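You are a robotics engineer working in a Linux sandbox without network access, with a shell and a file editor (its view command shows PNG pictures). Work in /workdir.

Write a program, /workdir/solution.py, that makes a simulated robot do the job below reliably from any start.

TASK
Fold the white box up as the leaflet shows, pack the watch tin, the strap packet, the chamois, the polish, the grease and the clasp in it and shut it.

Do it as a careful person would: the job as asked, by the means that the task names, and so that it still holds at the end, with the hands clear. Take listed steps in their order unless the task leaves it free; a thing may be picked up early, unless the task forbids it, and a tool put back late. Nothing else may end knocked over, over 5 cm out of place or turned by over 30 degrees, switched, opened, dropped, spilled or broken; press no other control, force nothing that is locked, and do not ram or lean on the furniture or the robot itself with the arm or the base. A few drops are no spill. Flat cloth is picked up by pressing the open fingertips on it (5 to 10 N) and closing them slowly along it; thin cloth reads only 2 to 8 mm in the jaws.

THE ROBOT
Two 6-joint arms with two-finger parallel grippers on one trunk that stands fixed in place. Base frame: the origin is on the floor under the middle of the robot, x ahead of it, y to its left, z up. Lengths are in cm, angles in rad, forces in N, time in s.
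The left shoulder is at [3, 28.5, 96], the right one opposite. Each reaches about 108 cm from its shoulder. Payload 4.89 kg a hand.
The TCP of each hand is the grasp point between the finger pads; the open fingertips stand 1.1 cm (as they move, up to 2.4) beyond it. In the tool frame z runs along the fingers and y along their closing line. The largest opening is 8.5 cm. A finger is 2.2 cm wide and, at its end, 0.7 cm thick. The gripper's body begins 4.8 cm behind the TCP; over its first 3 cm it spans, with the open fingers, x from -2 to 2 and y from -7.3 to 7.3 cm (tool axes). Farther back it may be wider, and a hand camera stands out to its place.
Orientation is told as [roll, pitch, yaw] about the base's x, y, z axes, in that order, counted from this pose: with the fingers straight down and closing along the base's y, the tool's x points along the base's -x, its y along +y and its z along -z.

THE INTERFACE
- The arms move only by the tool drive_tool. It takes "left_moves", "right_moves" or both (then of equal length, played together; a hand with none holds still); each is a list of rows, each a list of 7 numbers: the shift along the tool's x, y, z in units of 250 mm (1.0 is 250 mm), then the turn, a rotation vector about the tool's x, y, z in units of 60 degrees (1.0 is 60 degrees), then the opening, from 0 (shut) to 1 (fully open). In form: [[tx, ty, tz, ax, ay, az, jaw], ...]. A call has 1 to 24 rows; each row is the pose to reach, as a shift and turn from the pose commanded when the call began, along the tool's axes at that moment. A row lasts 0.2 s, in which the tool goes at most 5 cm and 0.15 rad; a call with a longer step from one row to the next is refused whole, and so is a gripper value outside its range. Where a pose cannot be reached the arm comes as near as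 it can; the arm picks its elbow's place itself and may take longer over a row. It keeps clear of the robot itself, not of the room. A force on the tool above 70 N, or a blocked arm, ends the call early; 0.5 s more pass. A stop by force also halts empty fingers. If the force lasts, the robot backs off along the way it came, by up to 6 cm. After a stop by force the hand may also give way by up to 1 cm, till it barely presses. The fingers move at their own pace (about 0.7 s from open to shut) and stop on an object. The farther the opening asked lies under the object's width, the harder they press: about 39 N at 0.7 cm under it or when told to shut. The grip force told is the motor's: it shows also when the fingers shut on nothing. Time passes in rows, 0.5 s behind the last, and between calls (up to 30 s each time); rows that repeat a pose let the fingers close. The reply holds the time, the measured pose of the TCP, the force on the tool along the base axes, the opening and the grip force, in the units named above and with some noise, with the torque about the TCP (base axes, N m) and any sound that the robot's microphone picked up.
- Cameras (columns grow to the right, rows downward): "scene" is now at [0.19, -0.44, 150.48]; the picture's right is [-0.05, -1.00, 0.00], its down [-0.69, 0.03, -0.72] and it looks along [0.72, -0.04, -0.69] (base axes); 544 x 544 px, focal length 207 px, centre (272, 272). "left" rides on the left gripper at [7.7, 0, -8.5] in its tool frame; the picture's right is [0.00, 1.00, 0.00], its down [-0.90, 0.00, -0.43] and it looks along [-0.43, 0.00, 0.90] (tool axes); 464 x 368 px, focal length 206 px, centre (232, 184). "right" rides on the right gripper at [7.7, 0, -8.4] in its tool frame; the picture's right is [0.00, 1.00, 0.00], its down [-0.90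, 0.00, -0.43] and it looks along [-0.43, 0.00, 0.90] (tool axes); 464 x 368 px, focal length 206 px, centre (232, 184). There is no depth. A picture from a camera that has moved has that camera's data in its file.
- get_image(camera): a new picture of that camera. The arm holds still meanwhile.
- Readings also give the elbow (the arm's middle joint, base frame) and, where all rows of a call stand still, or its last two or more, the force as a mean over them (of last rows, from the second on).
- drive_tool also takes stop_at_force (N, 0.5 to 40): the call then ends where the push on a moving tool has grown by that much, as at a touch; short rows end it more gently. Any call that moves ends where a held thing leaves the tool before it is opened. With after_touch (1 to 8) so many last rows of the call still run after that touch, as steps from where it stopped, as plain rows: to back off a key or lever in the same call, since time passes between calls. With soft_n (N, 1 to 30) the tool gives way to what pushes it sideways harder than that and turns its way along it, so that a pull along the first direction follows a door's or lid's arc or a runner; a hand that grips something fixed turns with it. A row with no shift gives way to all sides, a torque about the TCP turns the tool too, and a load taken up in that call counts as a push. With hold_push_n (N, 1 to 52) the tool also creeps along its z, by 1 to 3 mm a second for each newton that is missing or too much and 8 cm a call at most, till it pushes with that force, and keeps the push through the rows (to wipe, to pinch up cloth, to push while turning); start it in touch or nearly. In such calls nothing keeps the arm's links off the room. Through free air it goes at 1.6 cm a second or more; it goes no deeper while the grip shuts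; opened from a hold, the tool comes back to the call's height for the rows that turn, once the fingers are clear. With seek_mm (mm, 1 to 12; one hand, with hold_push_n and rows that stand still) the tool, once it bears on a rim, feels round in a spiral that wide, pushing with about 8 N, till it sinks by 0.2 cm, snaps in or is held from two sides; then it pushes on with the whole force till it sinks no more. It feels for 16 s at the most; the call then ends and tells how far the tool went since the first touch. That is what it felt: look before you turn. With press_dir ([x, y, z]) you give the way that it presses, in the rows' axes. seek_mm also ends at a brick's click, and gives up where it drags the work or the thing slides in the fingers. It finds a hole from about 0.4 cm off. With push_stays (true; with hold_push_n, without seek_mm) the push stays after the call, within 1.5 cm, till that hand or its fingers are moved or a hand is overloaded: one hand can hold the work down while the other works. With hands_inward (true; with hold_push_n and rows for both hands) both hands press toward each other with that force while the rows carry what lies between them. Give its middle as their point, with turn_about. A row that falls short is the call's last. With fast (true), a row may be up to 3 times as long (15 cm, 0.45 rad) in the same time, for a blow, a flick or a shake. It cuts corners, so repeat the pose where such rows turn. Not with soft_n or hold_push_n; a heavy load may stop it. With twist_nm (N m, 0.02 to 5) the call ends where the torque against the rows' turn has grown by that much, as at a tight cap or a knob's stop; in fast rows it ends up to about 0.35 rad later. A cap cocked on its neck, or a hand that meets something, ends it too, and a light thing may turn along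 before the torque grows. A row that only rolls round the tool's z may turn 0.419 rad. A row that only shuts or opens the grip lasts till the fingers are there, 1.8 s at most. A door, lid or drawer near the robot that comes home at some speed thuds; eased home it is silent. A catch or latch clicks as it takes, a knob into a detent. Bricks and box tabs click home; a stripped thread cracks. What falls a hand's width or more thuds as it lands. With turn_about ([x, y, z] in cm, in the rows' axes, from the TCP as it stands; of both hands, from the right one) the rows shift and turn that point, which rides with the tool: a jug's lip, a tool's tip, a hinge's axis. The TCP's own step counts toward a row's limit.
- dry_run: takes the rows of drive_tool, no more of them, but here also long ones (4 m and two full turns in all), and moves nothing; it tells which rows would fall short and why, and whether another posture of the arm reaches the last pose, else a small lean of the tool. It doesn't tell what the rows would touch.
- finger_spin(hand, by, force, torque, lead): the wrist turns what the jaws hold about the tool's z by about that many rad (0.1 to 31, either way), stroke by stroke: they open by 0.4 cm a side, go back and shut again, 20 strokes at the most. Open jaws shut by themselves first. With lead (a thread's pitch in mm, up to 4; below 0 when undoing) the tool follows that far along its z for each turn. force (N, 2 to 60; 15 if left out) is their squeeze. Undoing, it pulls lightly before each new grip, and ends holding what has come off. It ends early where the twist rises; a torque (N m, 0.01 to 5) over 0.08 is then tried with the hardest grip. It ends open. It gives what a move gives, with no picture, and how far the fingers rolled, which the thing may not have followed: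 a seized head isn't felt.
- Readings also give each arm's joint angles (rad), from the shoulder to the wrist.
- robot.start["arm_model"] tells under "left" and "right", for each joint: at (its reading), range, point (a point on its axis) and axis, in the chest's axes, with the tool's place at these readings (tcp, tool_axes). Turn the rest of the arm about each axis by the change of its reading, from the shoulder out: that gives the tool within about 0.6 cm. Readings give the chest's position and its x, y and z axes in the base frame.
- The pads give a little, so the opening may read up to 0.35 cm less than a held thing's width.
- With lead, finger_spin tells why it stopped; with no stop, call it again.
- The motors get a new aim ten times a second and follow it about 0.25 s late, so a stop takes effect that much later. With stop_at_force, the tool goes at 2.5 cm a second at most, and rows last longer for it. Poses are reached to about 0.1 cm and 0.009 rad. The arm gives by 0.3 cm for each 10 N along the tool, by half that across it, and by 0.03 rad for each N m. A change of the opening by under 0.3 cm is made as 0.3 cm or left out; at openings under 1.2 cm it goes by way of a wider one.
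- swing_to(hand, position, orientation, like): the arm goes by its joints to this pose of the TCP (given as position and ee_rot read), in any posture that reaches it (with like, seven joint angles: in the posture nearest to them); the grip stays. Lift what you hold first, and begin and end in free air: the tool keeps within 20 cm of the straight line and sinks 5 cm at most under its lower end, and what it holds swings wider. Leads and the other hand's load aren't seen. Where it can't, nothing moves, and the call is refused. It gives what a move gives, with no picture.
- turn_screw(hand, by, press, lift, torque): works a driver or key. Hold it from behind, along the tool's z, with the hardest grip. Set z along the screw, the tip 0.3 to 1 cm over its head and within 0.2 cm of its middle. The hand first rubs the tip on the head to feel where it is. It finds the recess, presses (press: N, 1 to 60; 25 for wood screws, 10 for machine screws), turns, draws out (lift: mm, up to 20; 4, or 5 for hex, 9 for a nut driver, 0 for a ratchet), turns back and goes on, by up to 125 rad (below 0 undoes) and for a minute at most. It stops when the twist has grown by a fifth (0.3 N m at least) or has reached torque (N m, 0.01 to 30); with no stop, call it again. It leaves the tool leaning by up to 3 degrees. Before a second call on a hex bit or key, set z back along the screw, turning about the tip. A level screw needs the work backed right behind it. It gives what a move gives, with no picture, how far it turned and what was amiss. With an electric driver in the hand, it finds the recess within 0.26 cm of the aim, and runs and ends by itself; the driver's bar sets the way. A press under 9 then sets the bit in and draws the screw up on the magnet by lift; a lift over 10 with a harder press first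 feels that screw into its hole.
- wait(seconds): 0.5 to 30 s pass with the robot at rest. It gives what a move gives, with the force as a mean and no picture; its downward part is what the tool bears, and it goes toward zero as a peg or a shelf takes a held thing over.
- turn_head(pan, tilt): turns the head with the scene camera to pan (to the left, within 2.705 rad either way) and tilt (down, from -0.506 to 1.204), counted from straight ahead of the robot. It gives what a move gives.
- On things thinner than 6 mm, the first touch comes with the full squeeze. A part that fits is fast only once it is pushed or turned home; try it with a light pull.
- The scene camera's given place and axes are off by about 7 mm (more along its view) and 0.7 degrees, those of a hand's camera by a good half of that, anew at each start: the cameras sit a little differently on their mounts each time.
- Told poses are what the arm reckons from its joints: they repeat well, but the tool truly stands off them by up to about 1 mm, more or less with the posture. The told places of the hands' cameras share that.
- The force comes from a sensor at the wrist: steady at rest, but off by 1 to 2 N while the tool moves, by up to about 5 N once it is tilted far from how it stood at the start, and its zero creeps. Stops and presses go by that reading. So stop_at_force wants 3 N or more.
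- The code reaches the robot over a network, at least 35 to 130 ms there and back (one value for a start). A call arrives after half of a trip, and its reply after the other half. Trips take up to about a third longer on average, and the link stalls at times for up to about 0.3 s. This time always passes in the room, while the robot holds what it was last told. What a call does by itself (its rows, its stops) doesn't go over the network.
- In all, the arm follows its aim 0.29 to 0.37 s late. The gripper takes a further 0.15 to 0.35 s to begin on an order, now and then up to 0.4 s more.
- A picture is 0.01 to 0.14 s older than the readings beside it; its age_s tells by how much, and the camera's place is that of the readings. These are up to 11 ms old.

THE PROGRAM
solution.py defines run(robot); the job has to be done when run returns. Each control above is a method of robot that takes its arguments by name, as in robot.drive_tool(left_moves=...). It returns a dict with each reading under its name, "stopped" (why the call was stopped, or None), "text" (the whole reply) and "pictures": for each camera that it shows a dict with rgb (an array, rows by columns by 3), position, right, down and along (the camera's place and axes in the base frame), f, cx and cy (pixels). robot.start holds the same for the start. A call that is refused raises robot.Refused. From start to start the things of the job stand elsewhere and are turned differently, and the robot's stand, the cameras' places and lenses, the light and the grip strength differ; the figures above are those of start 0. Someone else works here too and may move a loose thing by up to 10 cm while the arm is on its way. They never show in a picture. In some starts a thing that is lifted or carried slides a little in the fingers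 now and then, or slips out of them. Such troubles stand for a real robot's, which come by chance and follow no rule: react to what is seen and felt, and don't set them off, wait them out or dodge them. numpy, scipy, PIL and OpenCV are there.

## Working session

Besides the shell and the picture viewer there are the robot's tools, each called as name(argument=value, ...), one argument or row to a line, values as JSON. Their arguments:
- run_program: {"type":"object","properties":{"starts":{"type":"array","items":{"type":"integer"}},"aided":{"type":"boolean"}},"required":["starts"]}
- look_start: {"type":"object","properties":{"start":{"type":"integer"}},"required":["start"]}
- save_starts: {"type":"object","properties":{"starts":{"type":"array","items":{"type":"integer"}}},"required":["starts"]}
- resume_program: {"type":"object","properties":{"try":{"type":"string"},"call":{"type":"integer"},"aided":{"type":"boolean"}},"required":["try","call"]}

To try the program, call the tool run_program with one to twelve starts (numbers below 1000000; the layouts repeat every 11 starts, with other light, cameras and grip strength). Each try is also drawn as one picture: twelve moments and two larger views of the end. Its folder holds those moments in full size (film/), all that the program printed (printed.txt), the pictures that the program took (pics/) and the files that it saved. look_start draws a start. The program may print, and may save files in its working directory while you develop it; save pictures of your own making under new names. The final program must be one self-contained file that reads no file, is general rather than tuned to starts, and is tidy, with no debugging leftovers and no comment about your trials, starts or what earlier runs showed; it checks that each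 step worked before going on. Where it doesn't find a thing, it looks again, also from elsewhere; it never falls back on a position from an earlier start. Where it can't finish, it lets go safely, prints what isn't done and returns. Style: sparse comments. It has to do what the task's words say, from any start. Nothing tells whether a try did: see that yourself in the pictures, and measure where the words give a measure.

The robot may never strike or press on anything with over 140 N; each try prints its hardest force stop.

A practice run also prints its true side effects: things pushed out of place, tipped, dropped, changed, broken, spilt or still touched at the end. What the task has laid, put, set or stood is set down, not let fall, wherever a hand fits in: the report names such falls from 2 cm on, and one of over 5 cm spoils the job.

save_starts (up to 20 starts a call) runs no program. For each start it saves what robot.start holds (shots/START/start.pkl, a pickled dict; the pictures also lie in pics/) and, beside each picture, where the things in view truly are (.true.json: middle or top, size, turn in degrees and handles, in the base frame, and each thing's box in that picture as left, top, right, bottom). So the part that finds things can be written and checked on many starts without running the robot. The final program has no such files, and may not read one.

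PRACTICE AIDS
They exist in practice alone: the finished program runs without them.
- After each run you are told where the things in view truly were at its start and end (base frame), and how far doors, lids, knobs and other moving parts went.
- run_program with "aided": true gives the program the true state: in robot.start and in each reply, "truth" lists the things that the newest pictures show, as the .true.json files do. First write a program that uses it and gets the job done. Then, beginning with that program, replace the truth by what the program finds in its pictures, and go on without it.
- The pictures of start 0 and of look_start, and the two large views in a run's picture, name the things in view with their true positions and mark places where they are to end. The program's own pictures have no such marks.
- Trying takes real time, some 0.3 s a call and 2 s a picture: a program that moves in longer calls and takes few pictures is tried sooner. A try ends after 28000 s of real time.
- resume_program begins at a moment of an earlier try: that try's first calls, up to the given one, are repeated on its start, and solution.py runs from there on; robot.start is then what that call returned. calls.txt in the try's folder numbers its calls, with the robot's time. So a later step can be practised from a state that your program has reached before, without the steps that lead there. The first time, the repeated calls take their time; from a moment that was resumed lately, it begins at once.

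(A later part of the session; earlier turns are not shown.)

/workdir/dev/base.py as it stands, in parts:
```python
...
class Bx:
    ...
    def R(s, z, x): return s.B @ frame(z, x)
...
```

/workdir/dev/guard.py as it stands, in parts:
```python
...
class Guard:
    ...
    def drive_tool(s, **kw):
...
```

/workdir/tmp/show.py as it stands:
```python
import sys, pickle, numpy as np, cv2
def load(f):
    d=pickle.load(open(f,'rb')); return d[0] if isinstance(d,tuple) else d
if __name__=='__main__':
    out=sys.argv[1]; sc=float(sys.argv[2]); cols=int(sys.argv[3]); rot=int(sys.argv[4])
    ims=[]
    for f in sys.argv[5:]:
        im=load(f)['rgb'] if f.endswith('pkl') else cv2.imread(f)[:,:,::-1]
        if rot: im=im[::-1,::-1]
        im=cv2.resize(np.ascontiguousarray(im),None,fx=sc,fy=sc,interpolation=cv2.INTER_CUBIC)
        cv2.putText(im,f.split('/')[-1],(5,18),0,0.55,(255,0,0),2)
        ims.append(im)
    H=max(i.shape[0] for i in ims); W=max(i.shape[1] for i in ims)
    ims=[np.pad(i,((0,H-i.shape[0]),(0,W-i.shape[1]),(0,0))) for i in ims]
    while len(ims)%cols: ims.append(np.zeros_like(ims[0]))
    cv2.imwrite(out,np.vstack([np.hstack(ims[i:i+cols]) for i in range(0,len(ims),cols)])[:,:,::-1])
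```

View /workdir/tmp/m.png

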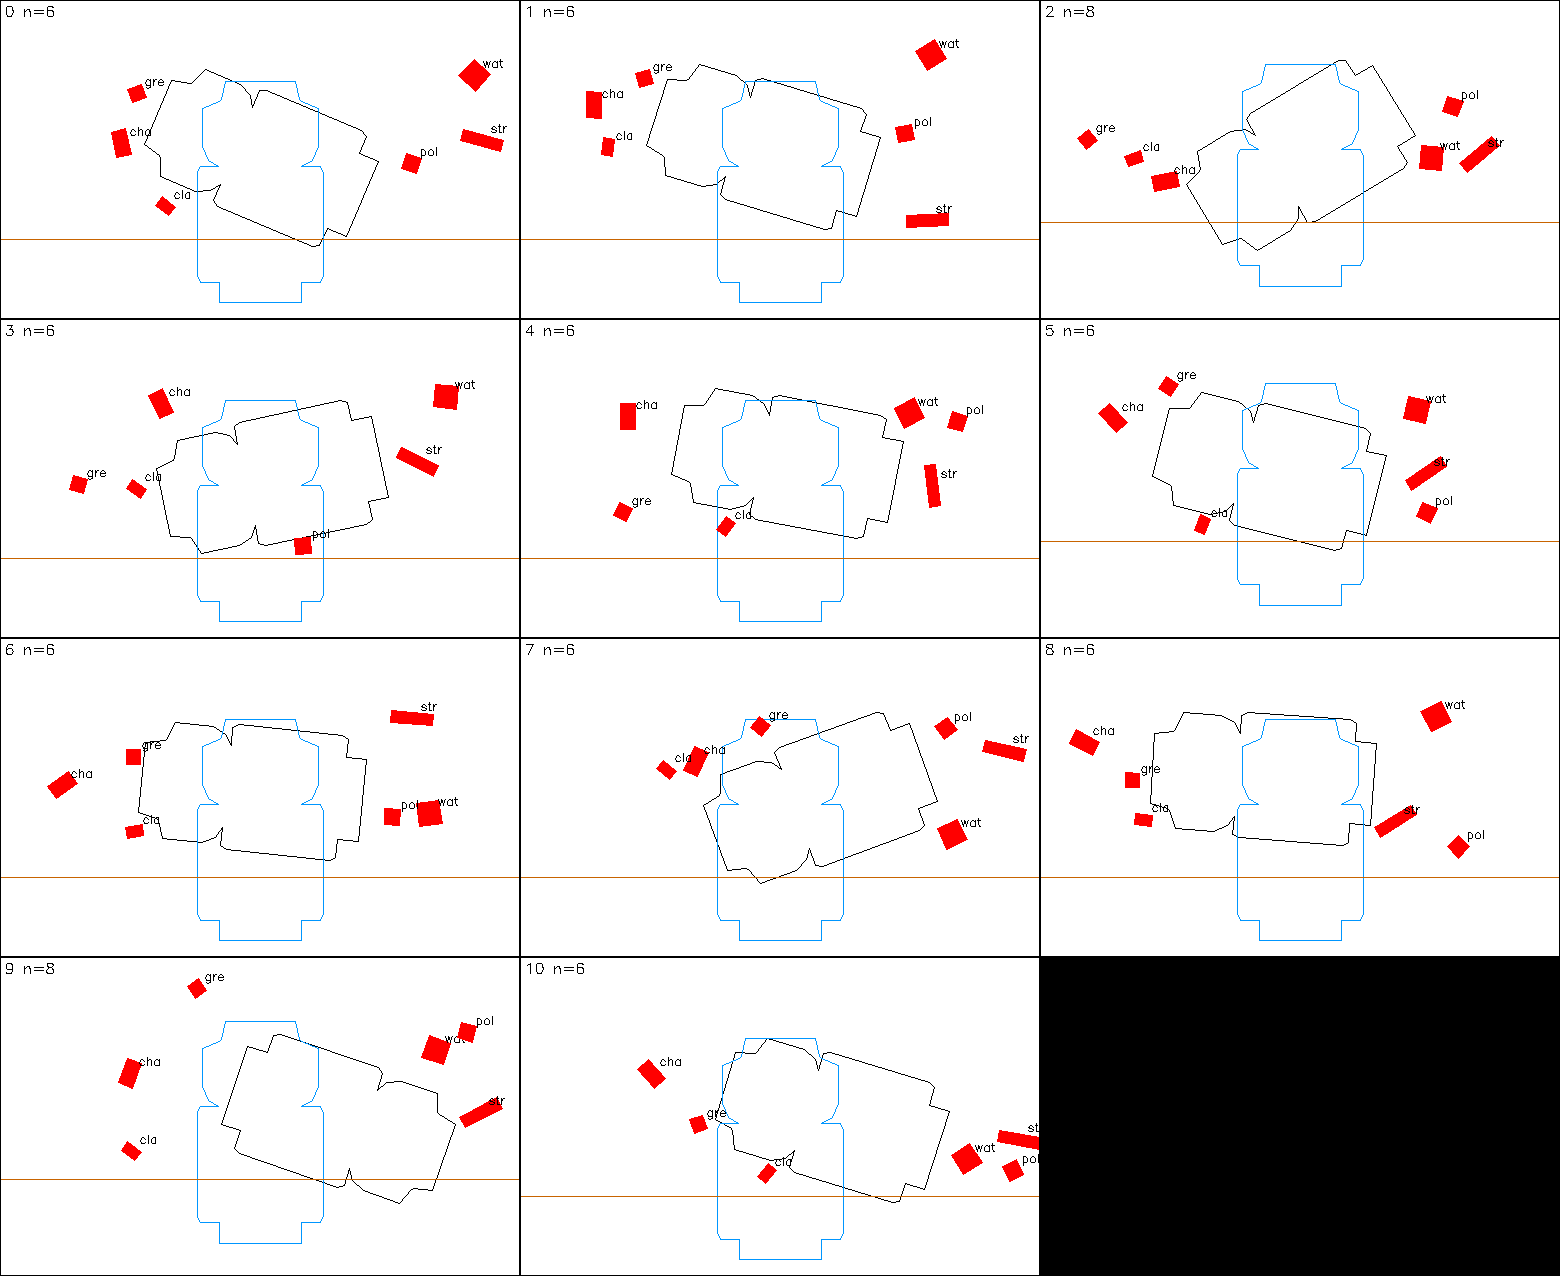

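```bash
cd /workdir; cat > tmp/pack.py <<'EOF'
import numpy as np
from scipy.optimize import minimize
IT=[('tin',5.4,5.4,1),('strap',10,2.8,0),('chamois',6.2,3.6,0),('polish',3.8,3.8,1),('grease',3.4,3.4,1),('clasp',4,2.6,0)]
def rect(c,L,W,rd,o):
    h=np.array([L,W])/2 if o else np.array([W,L])/2   # o=1: closing along v
    return (np.array(c),h-(W/2 if rd else 0),W/2 if rd else 0)
def gap(a,b):
    q=np.abs(a[0]-b[0])-a[1]-b[1]; return np.linalg.norm(np.maximum(q,0))+min(q.max(),0)-a[2]-b[2]
def cons(X,O):
    out=[];R=[]
    for (n,L,W,rd),c,o in zip(IT,X,O):
        r=rect(c,L,W,rd,o); f=rect(c,2.2,W+2.5,0,o); k=rect(c,2.8,W+5,0,o)
        for s,back in ((r,7.6),(k,8.0)):
            e=s[1]+s[2]; out+=[9.85-c[0]-e[0],9.85+c[0]-e[0],c[1]-e[1]+7.78,back-c[1]-e[1]]
        for p in R: out+=[gap(r,p),gap(f,p)]
        R.append(r)
    return np.array(out)
rng=np.random.default_rng(0);res=[]
for t in range(260):
    O=rng.integers(0,2,6); x=np.r_[rng.uniform(-6,6,12),0]
    r=minimize(lambda x:-x[12],x,jac=lambda x:-np.eye(13)[12],constraints={'type':'ineq','fun':lambda x:cons(x[:12].reshape(6,2),O)-x[12]},method='SLSQP',options={'maxiter':60})
    res.append((cons(r.x[:12].reshape(6,2),O).min(),O,r.x[:12].round(1).reshape(6,2).tolist()))
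res.sort(key=lambda r:-r[0])
for r in res[:8]: print(round(r[0],2),r[1],r[2])
EOF
timeout 500 python3 tmp/pack.py
python3 - <<'EOF'
import pickle,json,glob,numpy as np
for k in range(0,23):
    s=pickle.load(open(f'/workdir/shots/{k}/start.pkl','rb'))
    T={}
    for f in glob.glob(f'/workdir/shots/{k}/pics/*.true.json'):
        d=json.load(open(f))
        for t in (d if isinstance(d,list) else d['things']): T[t['name']]=t
    print(k,np.round(s['left_position']),np.round(s['left_ee_rot'],1),np.round(s['right_position']),np.round(s['right_ee_rot'],1),T.get('leaflet',{}).get('centre'),T.get('leaflet',{}).get('yaw'),T['polish']['centre'] if k==3 else '')
print(T.get('leaflet'), T['strap packet'], s['chest position'])
EOF
```

```text
0.74 [0 0 0 1 1 1] [[1.9, 2.6], [-3.0, -2.0], [2.2, -3.9], [7.2, 2.9], [-6.9, 3.1], [-7.1, -2.0]]
0.74 [0 0 1 1 1 1] [[1.7, 2.5], [-3.2, -1.5], [5.5, -2.7], [-7.2, 2.9], [-7.0, -2.7], [7.1, 3.5]]
0.73 [0 0 1 0 0 0] [[-3.8, 4.2], [0.8, -2.0], [6.0, -2.5], [-4.5, -5.1], [-4.9, -0.8], [5.2, 4.6]]
0.64 [1 1 0 0 0 1] [[-4.3, -1.9], [3.7, 1.1], [3.0, -4.0], [2.7, 5.1], [-2.8, 5.3], [-7.2, 3.4]]
0.62 [0 0 0 1 1 0] [[0.9, 4.3], [5.3, -2.1], [0.3, -3.3], [-7.3, 3.0], [-3.9, -0.9], [-5.4, -5.2]]
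0.59 [0 1 0 0 1 0] [[4.1, 4.1], [-3.5, -1.2], [-5.0, 3.9], [-3.5, -5.1], [5.4, -2.1], [1.6, -5.2]]
0.57 [0 1 1 1 1 1] [[-4.1, -4.5], [4.3, 2.9], [6.2, -2.9], [0.6, -2.3], [-3.0, 1.9], [-7.3, 1.4]]
0.57 [0 1 0 1 0 1] [[2.0, 3.5], [4.3, -3.3], [-3.1, -0.2], [-7.4, 1.5], [-4.2, 5.3], [7.3, 3.6]]
0 [69. 14. 97.] [0. 0. 0.] [ 50. -34. 105.] [0. 0. 0.] None None 
1 [ 65.  29. 101.] [0. 0. 0.] [ 57. -28. 100.] [0. 0. 0.] None None 
2 [ 58.  28. 107.] [0. 0. 0.] [ 38. -62. 102.] [0. 0. 0.] None None 
3 [ 51.  23. 100.] [0. 0. 0.] [ 62. -32. 105.] [0. 0. 0.] None None [62.0, -10.2, 74.9]
4 [54. 16. 99.] [ 0. -0.  0.] [ 68. -28. 100.] [ 0. -0. -0.] None None 
5 [69. 34. 97.] [0. 0. 0.] [ 61. -27.  97.] [ 0.  0. -0.] None None 
6 [ 54.  16. 100.] [ 0.  0. -0.] [ 61. -21.  99.] [0. 0. 0.] None None 
7 [ 43.  55. 109.] [ 0. -0.  0.] [ 55. -42. 108.] [ 0.  0. -0.] None None 
8 [ 68.  41. 103.] [ 0.  0. -0.] [ 61. -23.  98.] [ 0. -0.  0.] None None 
9 [ 55.  11. 107.] [ 0.  0. -0.] [ 38. -66.  99.] [0. 0. 0.] None None 
10 [ 59.  11. 105.] [0. 0. 0.] [ 55. -50. 107.] [ 0. -0.  0.] None None 
11 [ 55.  12. 103.] [0. 0. 0.] [ 69. -38. 103.] [-0. -0.  0.] None None 
12 [ 59.  31. 108.] [ 0. -0.  0.] [ 53. -27. 103.] [-0.  0.  0.] None None 
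13 [ 57.  20. 100.] [0. 0. 0.] [ 70. -33. 101.] [ 0.  0. -0.] None None 
14 [ 53.  19. 105.] [0. 0. 0.] [ 68. -32.  99.] [0. 0. 0.] None None 
15 [63. 19. 98.] [-0.  0.  0.] [ 64. -25. 107.] [0. 0. 0.] None None 
16 [ 38.  62. 106.] [0. 0. 0.] [ 66. -34. 103.] [0. 0. 0.] None None 
17 [59. 26. 99.] [0. 0. 0.] [ 61. -27. 102.] [ 0. -0.  0.] None None 
18 [ 43.  55. 109.] [ 0.  0. -0.] [ 59. -33. 103.] [0. 0. 0.] None None 
19 [40. 63. 99.] [ 0.  0. -0.] [ 53. -18.  98.] [-0. -0.  0.] None None 
20 [ 57.  20. 100.] [-0.  0.  0.] [ 69. -32. 100.] [0. 0. 0.] None None 
21 [ 56.   6. 108.] [0. 0. 0.] [ 53. -41.  98.] [0. 0. 0.] None None 
22 [ 62.  18. 104.] [ 0.  0. -0.] [ 58. -32. 106.] [0. 0. 0.] None None 
None {'name': 'strap packet', 'centre': [82.6, -52.8, 74.9], 'size': [10.0, 2.8, 1.8], 'yaw': 75.0, 'tilt': 0, 'foot_top_z': [74.0, 75.8]} [-0.0, 0.02, 96.0]
```

```bash
cd /workdir; python3 - <<'EOF'
s=open('tmp/pack.py').read()
s=s.replace("for s,back in ((r,7.6),(k,8.0)):","for s,back,side,fr in ((r,8.0,9.2,7.2),(k,8.2,9.85,7.78)):").replace("[9.85-c[0]-e[0],9.85+c[0]-e[0],c[1]-e[1]+7.78,back-c[1]-e[1]]","[side-c[0]-e[0],side+c[0]-e[0],c[1]-e[1]+fr,back-c[1]-e[1]]").replace("W+2.5","W+2.3").replace("W+5,","W+4.8,").replace("out+=[gap(r,p),gap(f,p)]","out+=[gap(r,p)+0.1,gap(f,p)]").replace("range(260)","range(700)")
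open('tmp/pack.py','w').write(s)
EOF
timeout 560 python3 tmp/pack.py; python3 tmp/show.py tmp/m.png 2 2 0 shots/3/pics/000_left.png shots/3/pics/000_right.png
```

```text
0.75 [1 1 0 0 0 1] [[5.0, -1.9], [-3.5, -1.0], [-4.2, 4.1], [4.8, 3.4], [-3.8, -4.8], [0.2, 3.7]]
0.72 [1 0 1 0 0 0] [[5.8, -0.1], [0.0, 2.3], [-5.1, 3.2], [3.1, -4.6], [-2.5, -4.8], [4.9, 5.3]]
0.67 [0 0 1 0 0 0] [[-4.1, 4.6], [0.4, -1.5], [5.4, -2.9], [-4.7, -4.6], [-4.5, -0.5], [5.5, 5.3]]
0.66 [0 1 1 0 0 0] [[-1.1, -3.8], [3.5, 1.2], [-5.4, 1.0], [1.9, 5.0], [5.1, -3.2], [-5.0, 5.3]]
0.65 [1 1 0 0 0 1] [[-4.3, -2.0], [3.1, 1.6], [3.4, -3.4], [3.0, 5.5], [-2.4, 5.6], [-6.5, 3.5]]
0.64 [1 0 1 0 1 0] [[-5.9, 0.7], [5.4, 2.4], [0.4, 3.4], [2.6, -4.7], [-1.0, -1.9], [-5.2, -4.6]]
0.64 [1 1 1 0 0 0] [[5.9, -2.0], [-2.6, -3.3], [-5.5, 1.9], [-0.4, 5.5], [4.9, 4.3], [0.7, 1.0]]
0.63 [0 0 1 0 0 0] [[1.6, 4.6], [-5.3, -1.6], [5.3, -0.4], [4.4, -4.7], [-4.6, 5.7], [-0.8, -4.6]]
```

View /workdir/tmp/m.png

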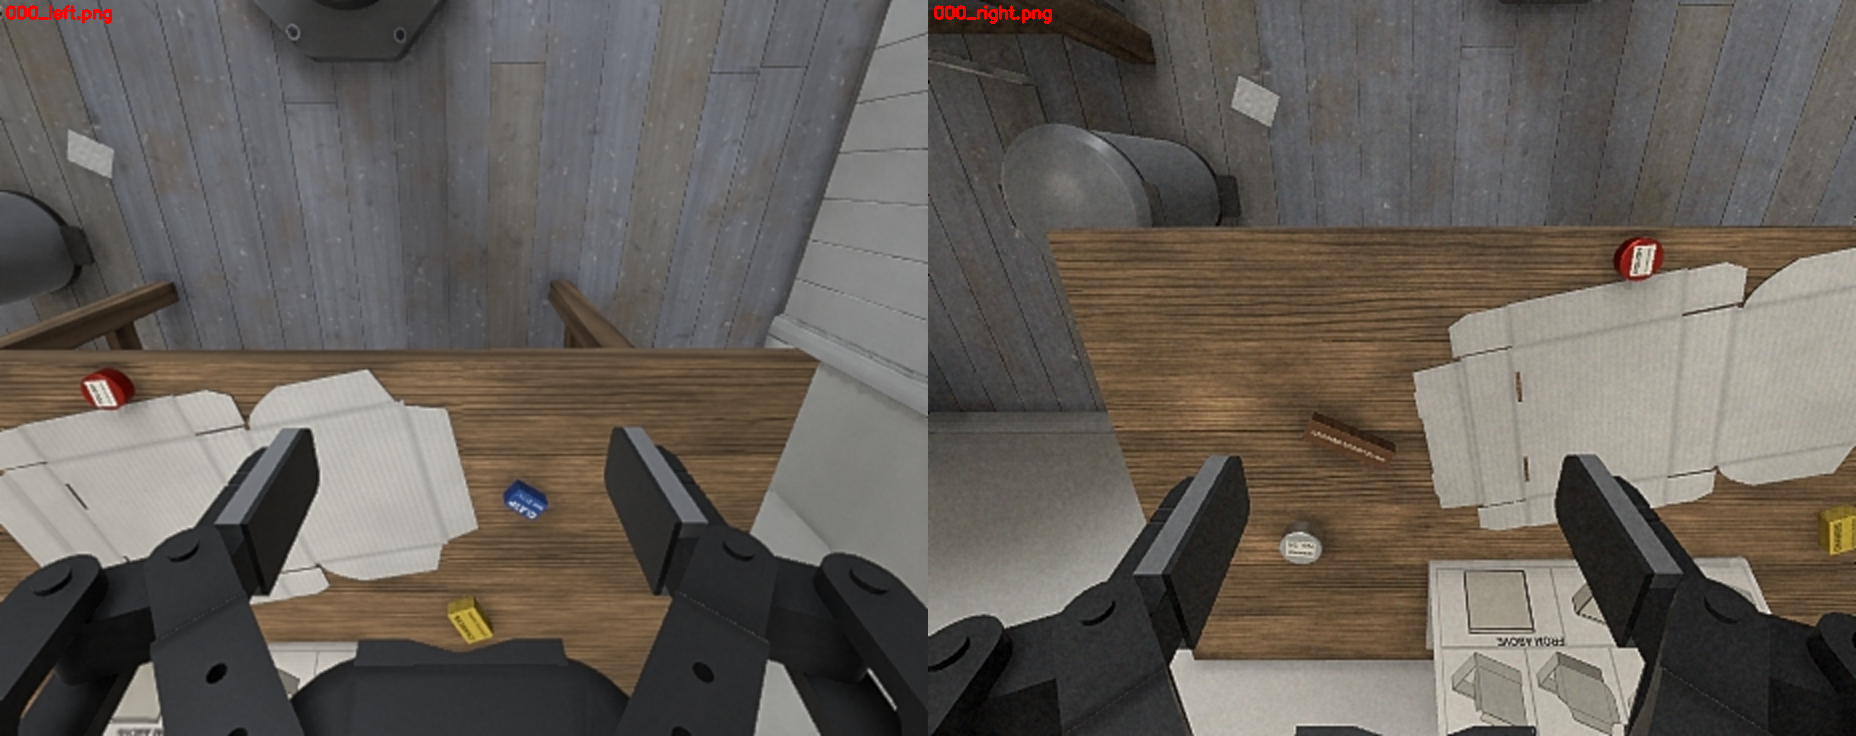

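```bash
cd /workdir; mkdir -p src; cat > src/a_rig.py <<'EOF'
"""Folds the white mailer box, packs six things into it and shuts the lid.

Lengths are in cm and angles in degrees. A side s is -1 for left and 1 for right. The box frame has
its origin on the table under the box's floor, u along the back hinge and v toward the lid.
"""
from collections import namedtuple

import cv2
import numpy as np
from scipy.spatial.transform import Rotation

LEFT, RIGHT = -1, 1
NAME = {LEFT: 'left', RIGHT: 'right'}
U, V, Z = np.eye(3)
OPEN = 8.5
norm = np.linalg.norm

# A waypoint of the TCP; step is the way per row. R or jaw None leaves it as it is.
Way = namedtuple('Way', 'p R jaw step', defaults=(None, None, 4.5))


class Failed(Exception):
    pass


def sin(a):
    return np.sin(np.radians(a))


def cos(a):
    return np.cos(np.radians(a))


def heading(d):
    return np.degrees(np.arctan2(d[1], d[0]))


def wrap(a, period=360):
    return (a + period / 2) % period - period / 2


def unit(d):
    return d / norm(d)


def rot(w):
    return cv2.Rodrigues(np.radians(w, dtype=float))[0]


def turn_of(R):
    return Rotation.from_matrix(R).as_rotvec(degrees=True)


def frame(z, x):
    z = unit(z)
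    x = unit(x - z * (x @ z))
    return np.column_stack([x, np.cross(z, x), z])


def finger_length(jaw):
    """How far the fingertips stand beyond the TCP."""
    return np.sqrt(5.75 ** 2 - (jaw / 2 - 0.57) ** 2) - 3.3


def tip_at(p, R, jaw=0, step=4.5, edge=0):
    """The waypoint that puts the fingertips' middle, or their edge at tool x = edge, on p."""
    return Way(p - R @ [edge, 0, finger_length(jaw)], R, jaw, step)


def eye_at(place, target, up=-U, jaw=OPEN):
    """The waypoint from which the hand's camera sees the target clear of the fingers."""
    R = frame(target - place, up) @ rot(13.5 * V)
    return Way(place - R @ [7.7, 0, -8.5], R, jaw)


class Arm:
    JOINTS = [0, 1, 3, 4, 5, 6]
    LINK_BALLS = 31

    def __init__(self, model, chest):
        self.axes = np.array([unit(np.array(model['axis'][k])) for k in self.JOINTS])
        self.points = np.array(model['point'])[self.JOINTS] + chest
        self.zero = np.array(model['at'])[self.JOINTS]
        self.limits = np.array(model['range'])[self.JOINTS].T
        self.tcp = np.add(model['tcp'], chest)
        self.tool = Rotation.from_matrix(np.transpose(model['tool_axes'])).as_matrix()

    def forward(self, q):
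        R, t, points, axes = np.eye(3), np.zeros(3), [], []
        for axis, point, angle in zip(self.axes, self.points, q - self.zero):
            points.append(R @ point + t)
            axes.append(R @ axis)
            Q = rot(axis * np.degrees(angle))
            R, t = R @ Q, R @ (point - Q @ point) + t
        return R @ self.tcp + t, R @ self.tool, np.array(points), np.array(axes)

    def inverse(self, way, q):
        """The joint angles near q that reach the waypoint, or None."""
        for _ in range(40):
            p, R, points, axes = self.forward(q)
            miss = np.r_[way.p - p, 30 * np.radians(turn_of(way.R @ R.T))]
            if norm(miss) < 0.03:
                break
            J = np.vstack([np.cross(axes, p - points).T, 30 * axes.T])
            dq = np.linalg.solve(J.T @ J + 0.5 * np.eye(6), J.T @ miss)
            q = np.clip(q + dq * min(1, 0.3 / np.abs(dq).max()), *self.limits)
        return q if norm(miss) < 0.3 else None

    def balls(self, q, jaw):
        """Rows of (x, y, z, radius) that fill the links and then the hand."""
        p, R, (_, _, elbow, wrist1, wrist2, _), _ = self.forward(q)
        wrist3, side = p - R[:, 2] * 24.2, unit(wrist2 - wrist1)
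        rods = [(elbow - side * 3, elbow + side * 15, 6.3, 4), (elbow, wrist1, 4.3, 9),
                (wrist1 - side * 2, wrist2, 4.2, 5), (wrist2 - unit(wrist3 - wrist2) * 2.5, wrist3, 4.2, 5)]
        tip, half = finger_length(jaw), jaw / 2
        hand = [([0, 0, -26.7], [0, 0, -10.5], 4, 6), ([7.7, 0, -10], [4, 0, -12], 3, 2),
                ([0, -3, -7], [0, 3, -7], 2.1, 3)]
        for k in (-1, 1):
            hand += [([0, k * (half + 0.2), tip - 0.8], [0, k * (half + 0.4), tip - 4], 1.1, 4),
                     ([0, k * (half + 1.6), tip - 5.3], [0, k * (4.2 + 0.14 * jaw), -6.6], 1.9, 3)]
        rods += [(p + R @ a, p + R @ b, r, n) for a, b, r, n in hand]
        return np.vstack([np.linspace([*a, r], [*b, r], n) for a, b, r, n in rods])


class Rig:
    """Moves the arms along waypoints in the base frame, after checking the way."""

    def __init__(self, robot):
        self.robot, self.last, self.heard, self.table = robot, robot.start, '', None
        self.arms = {s: Arm(self.last['arm_model'][NAME[s]], self.last['chest position']) for s in NAME}
        self.aim = {s: Way(*self.pose(s), min(OPEN, self.gap(s))) for s in NAME}

    def read(self, s, what):
        return np.array(self.last[f'{NAME[s]}_{what}'])

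    def gap(self, s):
        return float(self.read(s, 'finger_gap'))

    def joints(self, s):
        return self.read(s, 'joint angles')[Arm.JOINTS]

    def pose(self, s):
        turn = Rotation.from_euler('xyz', self.read(s, 'ee_rot')).as_matrix()
        return self.read(s, 'position'), turn @ np.diag([-1.0, 1, -1])

    def tip(self, s):
        p, R = self.pose(s)
        return p + R[:, 2] * finger_length(self.gap(s))

    def sync(self, s):
        self.aim[s] = Way(*self.pose(s), self.aim[s].jaw)

    def shifted(self, s, by, jaw=None, step=4.5):
        return Way(self.aim[s].p + by, None, jaw, step)

    def rows(self, s, ways):
        rows, old = [], self.aim[s]
        for way in ways:
            new = Way(way.p, old.R if way.R is None else way.R, old.jaw if way.jaw is None else way.jaw)
            turn = turn_of(new.R @ old.R.T)
            n = max(1, int(np.ceil(max(norm(new.p - old.p) / way.step, norm(turn) / 8) - 1e-6)))
            rows += [Way(old.p + (new.p - old.p) * f, rot(turn * f) @ old.R, new.jaw) for f in np.arange(1, n + 1) / n]
            old = new
        return rows

    def plan(self, paths):
        rows = {s: self.rows(s, ways) for s, ways in paths.items()}
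        n = max(map(len, rows.values()))
        return {s: r + r[-1:] * (n - len(r)) for s, r in rows.items()}, n

    def hindrance(self, paths, room=-0.5):
        """Why the arms cannot follow these paths, or None."""
        rows, n = self.plan(paths)
        q = {s: self.joints(s) for s in NAME}
        balls = {s: self.arms[s].balls(q[s], self.gap(s)) for s in NAME}
        for i in range(n):
            for s in rows:
                q[s] = self.arms[s].inverse(rows[s][i], q[s])
                if q[s] is None:
                    return f'the {NAME[s]} arm does not reach there'
                balls[s] = self.arms[s].balls(q[s], rows[s][i].jaw)
                if self.table and self.table.height_over(balls[s][:Arm.LINK_BALLS]) < max(0, room):
                    return f'the {NAME[s]} arm would meet the table'
            a, b = balls[LEFT][:, None], balls[RIGHT][None]
            if (norm(a[..., :3] - b[..., :3], axis=2) - a[..., 3] - b[..., 3]).min() < room:
                return 'the arms would meet'
        return None

    def move(self, paths, **options):
        """Plays the hands' paths together. Returns False if a touch that was asked for ended them."""
        why = self.hindrance(paths)
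        if why:
            raise Failed(why)
        rows, n = self.plan(paths)
        for i in range(0, n, 24):
            why = self.drive({s: r[i:i + 24] for s, r in rows.items()}, options)
            if why and 'left the tool' in why:
                return self.move({s: r[i + int(why.split()[3]) - 1:] for s, r in rows.items()}, **options)
            if why and 'as was asked' in why:
                return False
            if why:
                raise Failed(why)
        return True

    def drive(self, rows, options):
        moves = {}
        for s, part in rows.items():
            p, R = self.aim[s][:2]
            moves[NAME[s] + '_moves'] = [
                np.r_[R.T @ (row.p - p) / 25, turn_of(R.T @ row.R) / 60, np.clip(row.jaw / OPEN, 0, 1)].tolist()
                for row in part]
        try:
            self.last = self.robot.drive_tool(**moves, **options)
        except self.robot.Refused as refusal:
            raise Failed(str(refusal))
        self.heard += ''.join(line for line in self.last['text'].splitlines() if line.startswith('heard'))
        why = self.last['stopped']
        for s, part in rows.items():
            self.aim[s] = part[-1]
            p, R = self.pose(s)
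            if 'hold_push_n' in options:
                give = R @ (R.T @ self.read(s, 'contact_force') * [0.015, 0.015, 0.03])
                self.aim[s] = Way(p - give, R, part[-1].jaw)
            elif why or norm(p - part[-1].p) > 2.5 or norm(turn_of(R.T @ part[-1].R)) > 5:
                why = why or f'the {NAME[s]} hand fell short of its aim'
                self.sync(s)
        return why

    def go(self, s, *ways, **options):
        return self.move({s: ways}, **options)

    def grip(self, s, jaw):
        self.go(s, self.shifted(s, 0, jaw))

    def rise(self, s, height, jaw=None):
        self.go(s, self.shifted(s, Z * height, jaw))
        self.sync(s)

    def press(self, s, force, rows=6, jaw=None, **options):
        options.setdefault('press_dir', (self.aim[s].R.T @ -Z).tolist())
        self.go(s, *[self.shifted(s, 0, jaw)] * rows, hold_push_n=force, **options)
EOF
python3 - <<'EOF'
import numpy as np
for j in (0,0.5,1):
    y=3.7-4.27*(1-j); print(1.1+np.sqrt(5.75**2-y*y)-4.4, np.sqrt(5.75**2-(j*8.5/2-0.57)**2)-3.3)
EOF
grep -h "stopped\|left the tool" runs/03*/printed.txt runs/03*/log.txt 2>/dev/null | cut -c1-200 | sort | uniq -c | head
```

```text
2.4216780755299396 2.4216780755299405
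2.2329264408629186 2.235745207286911
1.101420225336362 1.1181557238286661
     12 (left the tool)
      1 ABORT stopped in row 24 (left hand): the arm was blocked (forearm on something outside); the commanded pose is now the measured one
```

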